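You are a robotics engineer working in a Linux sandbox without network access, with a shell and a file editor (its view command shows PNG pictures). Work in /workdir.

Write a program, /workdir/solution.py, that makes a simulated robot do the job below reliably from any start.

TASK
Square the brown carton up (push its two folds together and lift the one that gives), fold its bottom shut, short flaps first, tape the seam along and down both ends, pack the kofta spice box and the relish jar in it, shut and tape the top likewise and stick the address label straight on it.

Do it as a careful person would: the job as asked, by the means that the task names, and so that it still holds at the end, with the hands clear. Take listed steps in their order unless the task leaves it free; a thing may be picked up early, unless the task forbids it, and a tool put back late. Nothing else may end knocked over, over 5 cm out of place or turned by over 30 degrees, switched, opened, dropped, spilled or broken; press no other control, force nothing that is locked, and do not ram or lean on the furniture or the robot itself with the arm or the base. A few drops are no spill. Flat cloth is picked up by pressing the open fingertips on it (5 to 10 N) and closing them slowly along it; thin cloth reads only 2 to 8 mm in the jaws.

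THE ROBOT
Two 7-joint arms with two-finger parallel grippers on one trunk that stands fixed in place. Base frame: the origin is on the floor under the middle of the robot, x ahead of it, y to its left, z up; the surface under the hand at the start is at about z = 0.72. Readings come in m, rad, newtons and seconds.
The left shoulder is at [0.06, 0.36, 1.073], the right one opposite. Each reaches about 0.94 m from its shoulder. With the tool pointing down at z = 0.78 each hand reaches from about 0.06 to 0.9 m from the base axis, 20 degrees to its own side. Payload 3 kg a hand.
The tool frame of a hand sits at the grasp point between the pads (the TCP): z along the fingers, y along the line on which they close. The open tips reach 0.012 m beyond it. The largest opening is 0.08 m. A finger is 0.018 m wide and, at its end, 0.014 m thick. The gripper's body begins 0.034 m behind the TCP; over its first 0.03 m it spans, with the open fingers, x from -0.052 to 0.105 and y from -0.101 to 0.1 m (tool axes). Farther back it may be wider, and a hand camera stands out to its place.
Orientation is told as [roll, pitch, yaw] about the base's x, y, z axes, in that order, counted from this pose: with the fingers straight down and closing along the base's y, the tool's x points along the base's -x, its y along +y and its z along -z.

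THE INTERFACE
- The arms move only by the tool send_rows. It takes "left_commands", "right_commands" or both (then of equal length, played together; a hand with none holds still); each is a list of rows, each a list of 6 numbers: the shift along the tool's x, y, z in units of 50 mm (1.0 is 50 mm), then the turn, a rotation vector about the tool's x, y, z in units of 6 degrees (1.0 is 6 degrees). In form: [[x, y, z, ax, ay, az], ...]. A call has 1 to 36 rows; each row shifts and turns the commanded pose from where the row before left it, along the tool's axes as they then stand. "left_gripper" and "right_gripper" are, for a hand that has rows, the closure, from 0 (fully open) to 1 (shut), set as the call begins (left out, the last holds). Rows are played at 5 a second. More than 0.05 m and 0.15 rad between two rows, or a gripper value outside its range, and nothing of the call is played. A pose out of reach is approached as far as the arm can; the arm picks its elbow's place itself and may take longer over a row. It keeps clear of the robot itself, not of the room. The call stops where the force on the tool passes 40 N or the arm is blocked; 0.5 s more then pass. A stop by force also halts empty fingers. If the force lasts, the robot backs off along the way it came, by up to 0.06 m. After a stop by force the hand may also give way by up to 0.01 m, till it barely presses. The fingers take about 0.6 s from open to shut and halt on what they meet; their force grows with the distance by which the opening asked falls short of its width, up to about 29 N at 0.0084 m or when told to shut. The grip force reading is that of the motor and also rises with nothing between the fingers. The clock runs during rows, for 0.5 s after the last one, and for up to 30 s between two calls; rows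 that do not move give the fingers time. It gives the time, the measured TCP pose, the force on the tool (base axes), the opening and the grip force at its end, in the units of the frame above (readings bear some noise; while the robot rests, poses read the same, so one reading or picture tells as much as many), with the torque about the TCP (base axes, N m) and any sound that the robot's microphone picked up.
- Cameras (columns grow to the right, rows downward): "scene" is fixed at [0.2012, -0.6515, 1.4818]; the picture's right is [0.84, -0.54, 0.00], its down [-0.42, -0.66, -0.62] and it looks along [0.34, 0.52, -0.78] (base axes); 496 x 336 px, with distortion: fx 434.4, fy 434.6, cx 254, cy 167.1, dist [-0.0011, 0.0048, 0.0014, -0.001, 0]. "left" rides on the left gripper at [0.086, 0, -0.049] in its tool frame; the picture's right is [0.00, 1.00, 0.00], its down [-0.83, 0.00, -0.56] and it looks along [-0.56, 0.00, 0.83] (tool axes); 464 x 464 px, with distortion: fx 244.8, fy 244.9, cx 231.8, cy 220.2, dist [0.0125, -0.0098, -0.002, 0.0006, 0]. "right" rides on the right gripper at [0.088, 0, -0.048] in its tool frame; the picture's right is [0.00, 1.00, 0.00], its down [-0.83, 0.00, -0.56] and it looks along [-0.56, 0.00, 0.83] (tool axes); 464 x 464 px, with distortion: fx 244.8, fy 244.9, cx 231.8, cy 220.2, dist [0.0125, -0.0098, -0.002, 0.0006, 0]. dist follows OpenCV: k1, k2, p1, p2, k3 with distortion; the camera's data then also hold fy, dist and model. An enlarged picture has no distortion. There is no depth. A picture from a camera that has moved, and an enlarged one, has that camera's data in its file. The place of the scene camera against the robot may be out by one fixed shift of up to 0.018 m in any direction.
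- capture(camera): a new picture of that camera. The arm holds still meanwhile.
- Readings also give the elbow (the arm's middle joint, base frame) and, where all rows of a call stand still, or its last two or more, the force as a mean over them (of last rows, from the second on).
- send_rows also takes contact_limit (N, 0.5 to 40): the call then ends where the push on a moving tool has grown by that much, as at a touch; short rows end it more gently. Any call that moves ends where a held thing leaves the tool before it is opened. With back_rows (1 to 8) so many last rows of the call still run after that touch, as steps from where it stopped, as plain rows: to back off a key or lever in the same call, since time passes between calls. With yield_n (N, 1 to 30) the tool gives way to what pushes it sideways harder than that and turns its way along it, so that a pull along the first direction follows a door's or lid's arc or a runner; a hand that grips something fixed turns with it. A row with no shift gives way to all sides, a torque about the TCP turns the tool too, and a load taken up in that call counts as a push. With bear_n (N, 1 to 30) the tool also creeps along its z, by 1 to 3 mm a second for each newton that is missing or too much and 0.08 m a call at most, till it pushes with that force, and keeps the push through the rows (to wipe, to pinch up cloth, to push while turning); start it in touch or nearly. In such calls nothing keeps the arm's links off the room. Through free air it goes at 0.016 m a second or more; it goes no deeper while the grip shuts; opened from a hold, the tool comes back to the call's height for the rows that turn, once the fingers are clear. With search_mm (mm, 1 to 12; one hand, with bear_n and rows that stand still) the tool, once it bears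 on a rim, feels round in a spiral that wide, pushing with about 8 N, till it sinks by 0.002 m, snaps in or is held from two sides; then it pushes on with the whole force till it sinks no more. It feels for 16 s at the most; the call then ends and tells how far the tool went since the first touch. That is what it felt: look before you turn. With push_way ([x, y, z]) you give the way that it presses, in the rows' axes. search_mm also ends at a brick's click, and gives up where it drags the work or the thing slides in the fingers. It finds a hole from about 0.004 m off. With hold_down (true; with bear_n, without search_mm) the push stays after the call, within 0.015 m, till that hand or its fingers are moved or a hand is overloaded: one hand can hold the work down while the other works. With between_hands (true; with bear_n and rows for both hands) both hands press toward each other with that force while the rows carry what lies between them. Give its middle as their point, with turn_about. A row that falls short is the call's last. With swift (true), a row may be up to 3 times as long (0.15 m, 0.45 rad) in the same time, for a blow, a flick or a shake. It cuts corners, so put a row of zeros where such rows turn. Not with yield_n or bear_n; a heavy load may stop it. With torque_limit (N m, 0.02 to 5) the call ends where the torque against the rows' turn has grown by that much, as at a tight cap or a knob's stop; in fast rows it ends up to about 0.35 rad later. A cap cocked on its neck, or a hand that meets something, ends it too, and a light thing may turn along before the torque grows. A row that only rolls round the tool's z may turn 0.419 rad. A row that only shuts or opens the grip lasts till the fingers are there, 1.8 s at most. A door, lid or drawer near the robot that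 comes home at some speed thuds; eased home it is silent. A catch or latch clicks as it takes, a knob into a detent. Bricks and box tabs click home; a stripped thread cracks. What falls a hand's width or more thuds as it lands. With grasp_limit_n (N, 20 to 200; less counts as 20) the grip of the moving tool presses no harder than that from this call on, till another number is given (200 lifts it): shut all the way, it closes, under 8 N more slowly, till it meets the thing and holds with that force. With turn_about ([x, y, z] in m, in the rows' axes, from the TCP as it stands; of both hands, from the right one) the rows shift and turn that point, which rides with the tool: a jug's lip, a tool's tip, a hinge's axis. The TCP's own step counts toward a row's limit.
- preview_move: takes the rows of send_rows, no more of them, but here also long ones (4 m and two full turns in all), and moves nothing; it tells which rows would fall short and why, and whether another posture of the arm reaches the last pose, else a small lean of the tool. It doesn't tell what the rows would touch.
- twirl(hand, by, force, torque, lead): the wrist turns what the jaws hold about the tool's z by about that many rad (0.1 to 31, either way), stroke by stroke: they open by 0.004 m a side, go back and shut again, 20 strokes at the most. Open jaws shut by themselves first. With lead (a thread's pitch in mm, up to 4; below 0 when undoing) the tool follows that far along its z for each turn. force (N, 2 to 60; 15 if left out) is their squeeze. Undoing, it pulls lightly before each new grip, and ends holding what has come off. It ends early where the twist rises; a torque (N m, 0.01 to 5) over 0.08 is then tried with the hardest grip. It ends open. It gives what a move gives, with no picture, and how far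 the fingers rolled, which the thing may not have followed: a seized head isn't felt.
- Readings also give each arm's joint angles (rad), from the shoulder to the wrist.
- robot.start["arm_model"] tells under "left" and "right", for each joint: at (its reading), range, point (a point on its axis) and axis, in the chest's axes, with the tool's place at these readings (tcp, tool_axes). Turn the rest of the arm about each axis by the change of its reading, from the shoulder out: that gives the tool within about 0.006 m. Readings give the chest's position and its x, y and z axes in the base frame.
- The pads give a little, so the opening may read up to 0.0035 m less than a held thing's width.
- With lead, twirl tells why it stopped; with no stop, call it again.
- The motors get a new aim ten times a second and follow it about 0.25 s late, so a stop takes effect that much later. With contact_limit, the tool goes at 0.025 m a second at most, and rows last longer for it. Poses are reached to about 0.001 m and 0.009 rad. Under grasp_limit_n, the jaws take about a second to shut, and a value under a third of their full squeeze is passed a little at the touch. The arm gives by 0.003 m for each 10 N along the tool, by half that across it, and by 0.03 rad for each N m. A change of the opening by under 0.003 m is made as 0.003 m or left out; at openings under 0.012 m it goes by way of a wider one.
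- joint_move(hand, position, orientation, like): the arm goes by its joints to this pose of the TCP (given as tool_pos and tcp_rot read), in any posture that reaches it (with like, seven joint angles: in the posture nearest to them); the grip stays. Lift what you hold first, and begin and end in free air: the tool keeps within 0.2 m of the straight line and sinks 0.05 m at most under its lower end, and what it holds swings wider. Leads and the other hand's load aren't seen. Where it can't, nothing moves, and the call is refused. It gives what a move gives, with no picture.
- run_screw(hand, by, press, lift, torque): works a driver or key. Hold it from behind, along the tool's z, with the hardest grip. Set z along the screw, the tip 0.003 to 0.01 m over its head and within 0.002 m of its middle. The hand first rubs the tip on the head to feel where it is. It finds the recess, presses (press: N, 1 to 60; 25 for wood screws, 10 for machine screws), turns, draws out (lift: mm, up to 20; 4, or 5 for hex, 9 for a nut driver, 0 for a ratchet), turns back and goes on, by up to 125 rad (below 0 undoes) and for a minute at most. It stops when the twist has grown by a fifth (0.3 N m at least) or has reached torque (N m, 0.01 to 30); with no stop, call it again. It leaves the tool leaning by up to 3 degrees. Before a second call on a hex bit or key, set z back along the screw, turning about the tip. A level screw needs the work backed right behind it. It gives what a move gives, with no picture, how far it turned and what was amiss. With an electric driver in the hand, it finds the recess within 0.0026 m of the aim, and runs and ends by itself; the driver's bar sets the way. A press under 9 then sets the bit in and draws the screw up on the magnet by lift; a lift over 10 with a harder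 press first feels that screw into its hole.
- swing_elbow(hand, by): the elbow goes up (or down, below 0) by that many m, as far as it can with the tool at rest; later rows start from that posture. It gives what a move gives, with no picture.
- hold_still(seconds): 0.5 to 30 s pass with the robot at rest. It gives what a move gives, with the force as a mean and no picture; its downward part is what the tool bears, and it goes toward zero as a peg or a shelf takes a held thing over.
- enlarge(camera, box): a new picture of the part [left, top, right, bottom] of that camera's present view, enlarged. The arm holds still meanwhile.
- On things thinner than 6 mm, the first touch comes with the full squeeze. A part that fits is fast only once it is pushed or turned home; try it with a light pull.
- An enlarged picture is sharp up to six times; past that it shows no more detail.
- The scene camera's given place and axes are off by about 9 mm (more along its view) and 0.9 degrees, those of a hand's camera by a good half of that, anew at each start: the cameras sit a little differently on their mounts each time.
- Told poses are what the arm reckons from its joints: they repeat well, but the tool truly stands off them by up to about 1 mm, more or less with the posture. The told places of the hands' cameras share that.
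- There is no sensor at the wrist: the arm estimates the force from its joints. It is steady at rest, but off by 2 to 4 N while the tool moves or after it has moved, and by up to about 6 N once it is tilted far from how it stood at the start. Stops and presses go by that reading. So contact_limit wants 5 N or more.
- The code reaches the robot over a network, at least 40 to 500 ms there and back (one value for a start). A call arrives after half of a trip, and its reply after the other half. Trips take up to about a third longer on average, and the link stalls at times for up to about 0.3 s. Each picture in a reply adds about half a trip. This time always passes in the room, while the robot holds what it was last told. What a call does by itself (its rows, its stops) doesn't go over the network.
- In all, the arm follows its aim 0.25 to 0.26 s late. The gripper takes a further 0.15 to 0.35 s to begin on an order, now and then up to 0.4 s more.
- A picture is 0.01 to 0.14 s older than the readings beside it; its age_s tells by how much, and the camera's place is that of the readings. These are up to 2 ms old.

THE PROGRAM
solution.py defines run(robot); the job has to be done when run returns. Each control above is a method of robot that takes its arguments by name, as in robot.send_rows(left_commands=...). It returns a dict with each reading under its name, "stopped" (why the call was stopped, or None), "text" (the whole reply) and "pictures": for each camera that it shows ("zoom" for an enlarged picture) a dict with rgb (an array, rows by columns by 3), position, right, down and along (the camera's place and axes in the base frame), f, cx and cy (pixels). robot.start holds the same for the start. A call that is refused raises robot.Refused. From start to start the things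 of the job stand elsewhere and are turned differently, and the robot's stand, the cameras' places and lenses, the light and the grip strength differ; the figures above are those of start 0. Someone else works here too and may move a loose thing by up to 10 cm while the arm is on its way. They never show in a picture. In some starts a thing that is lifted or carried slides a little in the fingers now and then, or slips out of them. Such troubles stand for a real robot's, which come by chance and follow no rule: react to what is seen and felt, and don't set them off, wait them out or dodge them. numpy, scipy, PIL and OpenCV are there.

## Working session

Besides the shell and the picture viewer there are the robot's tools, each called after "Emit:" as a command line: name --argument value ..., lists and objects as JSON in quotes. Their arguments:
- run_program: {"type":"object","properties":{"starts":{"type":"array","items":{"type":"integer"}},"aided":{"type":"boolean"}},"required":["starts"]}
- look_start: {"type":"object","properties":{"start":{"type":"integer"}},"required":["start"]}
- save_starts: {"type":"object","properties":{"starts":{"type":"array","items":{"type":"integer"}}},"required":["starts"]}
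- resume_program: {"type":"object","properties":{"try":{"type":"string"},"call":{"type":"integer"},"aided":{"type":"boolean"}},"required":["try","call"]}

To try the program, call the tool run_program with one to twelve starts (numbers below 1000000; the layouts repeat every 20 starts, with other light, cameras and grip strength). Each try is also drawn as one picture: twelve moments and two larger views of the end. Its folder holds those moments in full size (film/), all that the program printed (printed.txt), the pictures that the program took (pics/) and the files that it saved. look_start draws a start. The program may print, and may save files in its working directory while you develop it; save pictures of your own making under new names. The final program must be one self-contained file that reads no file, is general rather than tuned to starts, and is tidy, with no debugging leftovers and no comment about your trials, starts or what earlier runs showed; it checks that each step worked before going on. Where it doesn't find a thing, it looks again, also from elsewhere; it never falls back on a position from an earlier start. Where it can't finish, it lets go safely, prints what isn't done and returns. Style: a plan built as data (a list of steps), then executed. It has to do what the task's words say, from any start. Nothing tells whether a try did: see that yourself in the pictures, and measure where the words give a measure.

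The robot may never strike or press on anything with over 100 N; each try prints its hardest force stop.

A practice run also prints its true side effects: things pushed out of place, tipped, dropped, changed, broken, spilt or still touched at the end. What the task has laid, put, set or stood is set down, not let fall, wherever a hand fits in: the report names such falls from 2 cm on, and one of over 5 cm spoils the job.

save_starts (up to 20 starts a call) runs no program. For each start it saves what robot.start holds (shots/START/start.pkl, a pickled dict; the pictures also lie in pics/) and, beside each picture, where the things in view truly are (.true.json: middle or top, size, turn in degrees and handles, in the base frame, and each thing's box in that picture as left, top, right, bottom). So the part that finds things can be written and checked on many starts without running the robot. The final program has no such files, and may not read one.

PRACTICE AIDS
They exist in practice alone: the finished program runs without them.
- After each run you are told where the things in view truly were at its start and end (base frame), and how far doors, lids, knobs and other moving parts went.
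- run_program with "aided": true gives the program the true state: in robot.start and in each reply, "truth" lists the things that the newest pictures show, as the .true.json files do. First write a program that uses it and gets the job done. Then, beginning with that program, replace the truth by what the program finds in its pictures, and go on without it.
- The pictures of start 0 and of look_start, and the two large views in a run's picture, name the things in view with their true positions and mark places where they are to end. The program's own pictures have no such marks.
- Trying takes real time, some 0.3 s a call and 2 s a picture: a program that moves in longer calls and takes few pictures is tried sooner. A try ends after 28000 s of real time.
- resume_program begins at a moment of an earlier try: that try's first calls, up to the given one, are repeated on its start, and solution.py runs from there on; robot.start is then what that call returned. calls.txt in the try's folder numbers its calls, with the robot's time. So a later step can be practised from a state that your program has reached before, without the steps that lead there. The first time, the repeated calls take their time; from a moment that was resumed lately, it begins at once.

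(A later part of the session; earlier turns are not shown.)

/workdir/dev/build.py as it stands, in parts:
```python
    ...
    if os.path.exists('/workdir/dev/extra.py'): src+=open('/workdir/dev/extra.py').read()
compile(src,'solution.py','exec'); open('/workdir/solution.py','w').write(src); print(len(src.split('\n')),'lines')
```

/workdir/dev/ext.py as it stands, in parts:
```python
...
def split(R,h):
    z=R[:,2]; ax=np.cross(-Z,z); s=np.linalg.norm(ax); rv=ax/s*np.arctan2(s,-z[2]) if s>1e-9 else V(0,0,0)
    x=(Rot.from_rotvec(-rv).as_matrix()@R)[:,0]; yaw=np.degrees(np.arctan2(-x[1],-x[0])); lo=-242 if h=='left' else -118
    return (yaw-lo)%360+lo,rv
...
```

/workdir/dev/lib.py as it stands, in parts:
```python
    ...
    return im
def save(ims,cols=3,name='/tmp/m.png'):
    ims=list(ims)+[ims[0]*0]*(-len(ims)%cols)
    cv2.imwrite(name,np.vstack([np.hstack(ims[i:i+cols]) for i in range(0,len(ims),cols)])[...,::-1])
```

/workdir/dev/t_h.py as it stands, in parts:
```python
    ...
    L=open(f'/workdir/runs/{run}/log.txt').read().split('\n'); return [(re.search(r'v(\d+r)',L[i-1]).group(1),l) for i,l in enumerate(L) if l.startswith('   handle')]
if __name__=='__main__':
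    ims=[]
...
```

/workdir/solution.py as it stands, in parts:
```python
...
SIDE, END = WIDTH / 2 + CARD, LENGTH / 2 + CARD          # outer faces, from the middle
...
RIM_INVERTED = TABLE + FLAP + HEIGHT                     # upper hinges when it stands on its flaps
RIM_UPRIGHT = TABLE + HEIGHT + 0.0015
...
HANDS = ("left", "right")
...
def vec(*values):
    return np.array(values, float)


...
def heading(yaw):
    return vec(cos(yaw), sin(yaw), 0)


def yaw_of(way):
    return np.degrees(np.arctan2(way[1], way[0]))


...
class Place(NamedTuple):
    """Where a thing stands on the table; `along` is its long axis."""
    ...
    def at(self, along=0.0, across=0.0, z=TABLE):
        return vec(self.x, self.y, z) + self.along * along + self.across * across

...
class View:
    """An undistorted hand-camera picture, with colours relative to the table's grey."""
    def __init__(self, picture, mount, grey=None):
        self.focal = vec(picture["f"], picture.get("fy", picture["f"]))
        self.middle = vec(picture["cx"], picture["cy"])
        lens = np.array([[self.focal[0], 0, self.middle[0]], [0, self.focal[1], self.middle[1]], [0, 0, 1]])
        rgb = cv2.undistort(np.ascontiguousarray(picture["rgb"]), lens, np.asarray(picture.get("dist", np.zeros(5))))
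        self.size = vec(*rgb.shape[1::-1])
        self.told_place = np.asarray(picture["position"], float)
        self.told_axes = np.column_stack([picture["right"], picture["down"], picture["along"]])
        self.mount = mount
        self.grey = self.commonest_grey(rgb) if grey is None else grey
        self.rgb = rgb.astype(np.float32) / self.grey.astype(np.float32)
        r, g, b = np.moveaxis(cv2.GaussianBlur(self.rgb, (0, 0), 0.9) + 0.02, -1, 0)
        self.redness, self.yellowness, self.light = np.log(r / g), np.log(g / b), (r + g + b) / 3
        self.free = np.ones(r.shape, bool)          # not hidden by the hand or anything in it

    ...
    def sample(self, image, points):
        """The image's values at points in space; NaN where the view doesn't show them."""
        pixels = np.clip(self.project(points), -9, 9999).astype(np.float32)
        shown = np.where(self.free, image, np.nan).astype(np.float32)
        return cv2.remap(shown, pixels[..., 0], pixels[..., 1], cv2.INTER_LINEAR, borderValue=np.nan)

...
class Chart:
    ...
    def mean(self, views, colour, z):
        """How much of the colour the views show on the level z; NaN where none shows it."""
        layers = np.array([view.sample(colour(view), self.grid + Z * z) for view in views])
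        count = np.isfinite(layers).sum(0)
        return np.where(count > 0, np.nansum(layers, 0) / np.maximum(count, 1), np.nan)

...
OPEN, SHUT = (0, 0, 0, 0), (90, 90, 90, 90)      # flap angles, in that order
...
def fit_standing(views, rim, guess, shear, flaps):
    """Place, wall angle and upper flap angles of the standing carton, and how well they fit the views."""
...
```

```bash
cd /workdir/dev && cat > v9.py <<'E'
"""v9.py RUN [starts]: for final-build runs: bottom tape | contents | top tape | label, unrolled -> /tmp/m.png"""
import sys,glob,json,os,re,numpy as np,cv2
from multiprocessing import Pool
exec(open(sorted(glob.glob(f'/workdir/runs/{sys.argv[1]}_start*'))[0]+'/solution.py').read())
def load(f,grey=None):
    p=json.load(open(f[:-4]+'.json')); p['rgb']=cv2.imread(f)[...,::-1].copy(); return View(p,np.zeros(6),grey)
def strip(views,c,rim,ends=.075):
    a=np.arange(-END-ends,END+ends,.001); b=np.arange(.08,-.08,-.001); A,B=np.meshgrid(a,b)
    P=c.at(z=rim+.002)+c.along*np.clip(A,-END,END)[...,None]+c.across*B[...,None]-Z*np.maximum(np.abs(A)-END,0)[...,None]
    im=[np.stack([v.sample(ch,P) for ch in np.moveaxis(v.rgb,-1,0)],-1) for v in views]
    pick=np.where(A>0,0,1) if (views[0].told_place-c.at())@c.along>(views[1].told_place-c.at())@c.along else np.where(A>0,1,0)
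    out=np.where(pick[...,None]==0,im[0],im[1]); out=np.where(np.isnan(out),np.where(pick[...,None]==0,im[1],im[0]),out)
    return np.clip(np.nan_to_num(out)*125,0,255).astype(np.uint8)[:160]
def one(d):
    fs=[f for f in sorted(glob.glob(d+'/pics/*.png')) if 'scene' not in f and not os.path.basename(f).startswith('000')]
    num=lambda f:int(os.path.basename(f).split('_')[0]); fs.sort(key=num)
    grey={h:load(next(f for f in fs if h in os.path.basename(f))).grey for h in HANDS}
    pairs=[(a,b) for a,b in zip(fs,fs[1:]) if a.endswith('left.png') and b.endswith('right.png') and num(b)==num(a)+1]
    def info(p):
        js=[json.load(open(f[:-4]+'.json')) for f in p]; yaws=[yaw_of(-vec(*j['along'])) for j in js]
        t=np.mean([vec(*j['position'])-heading(y)*.257 for j,y in zip(js,yaws)],0); return yaws,t-Z*.2785
    def fit(p,rim,yaw):
        V=[load(f,grey[h]) for f,h in zip(p,HANDS)]; t=info(p)[1]
        v,_=fit_standing(V,rim,Place(t[0],t[1],yaw),89,SHUT); return V,Place(*v[:3])
    tap=[p for p in pairs if 25<info(p)[0][0]<75 and abs(info(p)[0][0]-168-info(p)[0][1])<6]
    out=[]; yaw=20; last={}
    for p in tap: last[RIM_INVERTED if info(p)[1][2]>.86 else RIM_UPRIGHT]=p
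    for rim in (RIM_INVERTED,RIM_UPRIGHT):
        if rim in last:
            yaw=info(last[rim])[0][0]-28; V,c=fit(last[rim],rim,yaw); out.append(strip(V,c,rim)[:,:376])
        else: out.append(np.zeros((160,376,3),np.uint8))
    V,c=fit(pairs[-1],RIM_UPRIGHT,yaw); out.append(strip(V,c,RIM_UPRIGHT,.005)[:,:236])
    # contents: 5th pair before the top taping (jar, far, near, raise, fold)
    ins=np.zeros((160,320,3),np.uint8)
    first=[p for p in tap if info(p)[1][2]<.86]
    if first:
        p=pairs[pairs.index(first[0])-5]
        ins=np.hstack([cv2.resize(cv2.imread(f)[110:310,132:332,::-1],(160,160),interpolation=cv2.INTER_AREA) for f in p])
    im=np.ascontiguousarray(np.hstack([out[0],ins,out[1],out[2]])); cv2.putText(im,d.split('start')[1],(3,14),0,.5,(255,255,0)); return im
if __name__=='__main__':
    ds=[d for d in sorted(glob.glob(f'/workdir/runs/{sys.argv[1]}_start*')) if len(sys.argv)<3 or d.split('start')[1] in sys.argv[2:]]
    cv2.imwrite('/tmp/m.png',np.vstack([one(d) for d in ds])[...,::-1])
E
time python v9.py 102
```

```text
real	0m26.770s
user	0m26.549s
sys	0m0.396s
```

View /tmp/m.png

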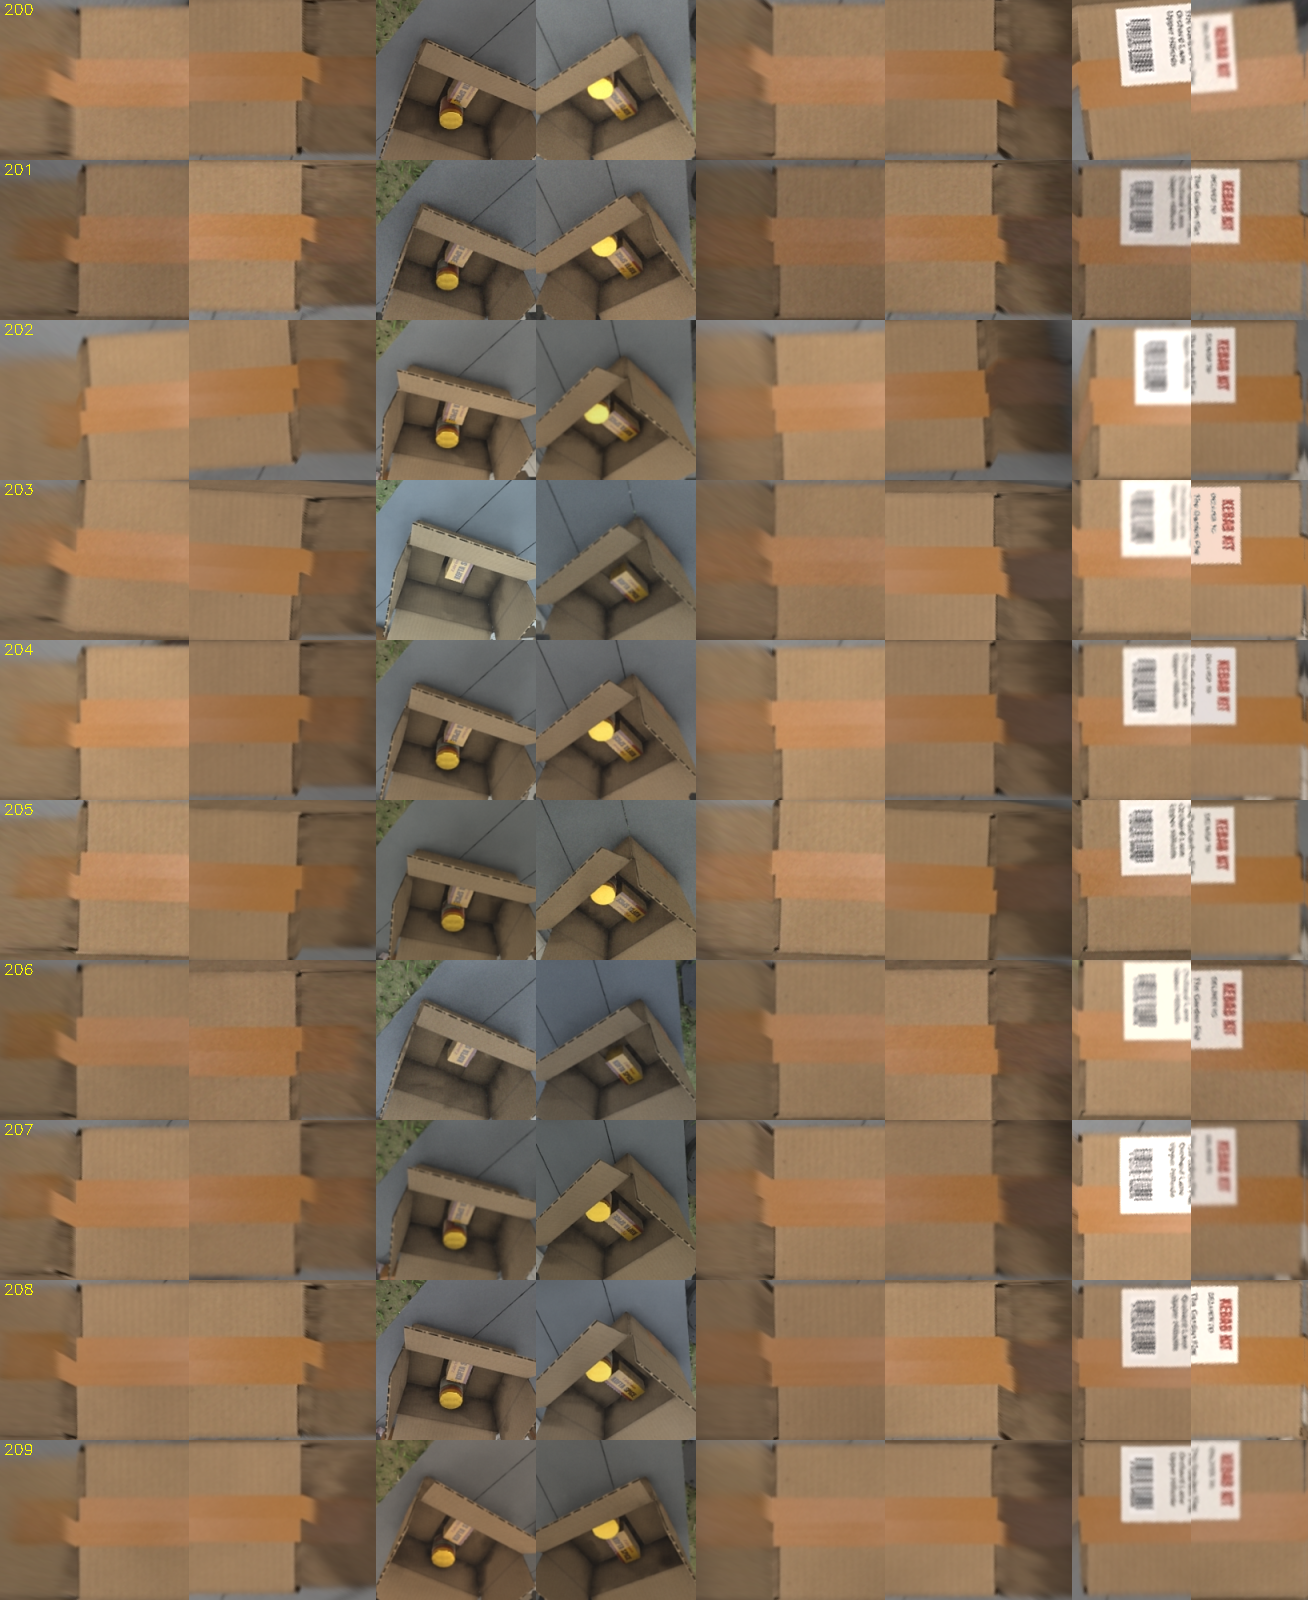

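```bash
cd /workdir/dev && cat > /tmp/q.py <<'E'
import glob,os,cv2,numpy as np,sys
rows=[]
for s in sys.argv[2:]:
    d=glob.glob(f'/workdir/runs/{sys.argv[1]}_start{s}')[0]
    num=lambda f:int(os.path.basename(f).split('_')[0])
    fs=sorted([f for f in glob.glob(d+'/pics/*.png') if 'scene' not in f],key=num)
    pairs=[(a,b) for a,b in zip(fs,fs[1:]) if a.endswith('left.png') and b.endswith('right.png') and num(b)==num(a)+1]
    print(s,[num(a) for a,b in pairs])
    for k in (0,1):
        ims=[]
        for p in pairs[-9:-1]:
            im=cv2.resize(cv2.imread(p[k])[70:350,92:372],(190,190),interpolation=cv2.INTER_AREA); cv2.putText(im,f'{s}:{num(p[k])}',(3,14),0,.45,(0,255,255)); ims.append(im)
        rows.append(np.hstack(ims))
cv2.imwrite('/tmp/m.png',np.vstack(rows))
E
python /tmp/q.py 102 203 206 204
```

```text
203 [2, 56, 73, 91, 100, 109, 122, 142, 190, 210, 219, 238, 258, 268, 278, 285, 345, 416]
206 [2, 60, 77, 92, 101, 110, 123, 143, 190, 207, 219, 239, 258, 268, 278, 285, 345, 419]
204 [2, 60, 77, 92, 104, 114, 127, 147, 195, 215, 224, 243, 263, 273, 283, 290, 309, 350, 362, 437]
```

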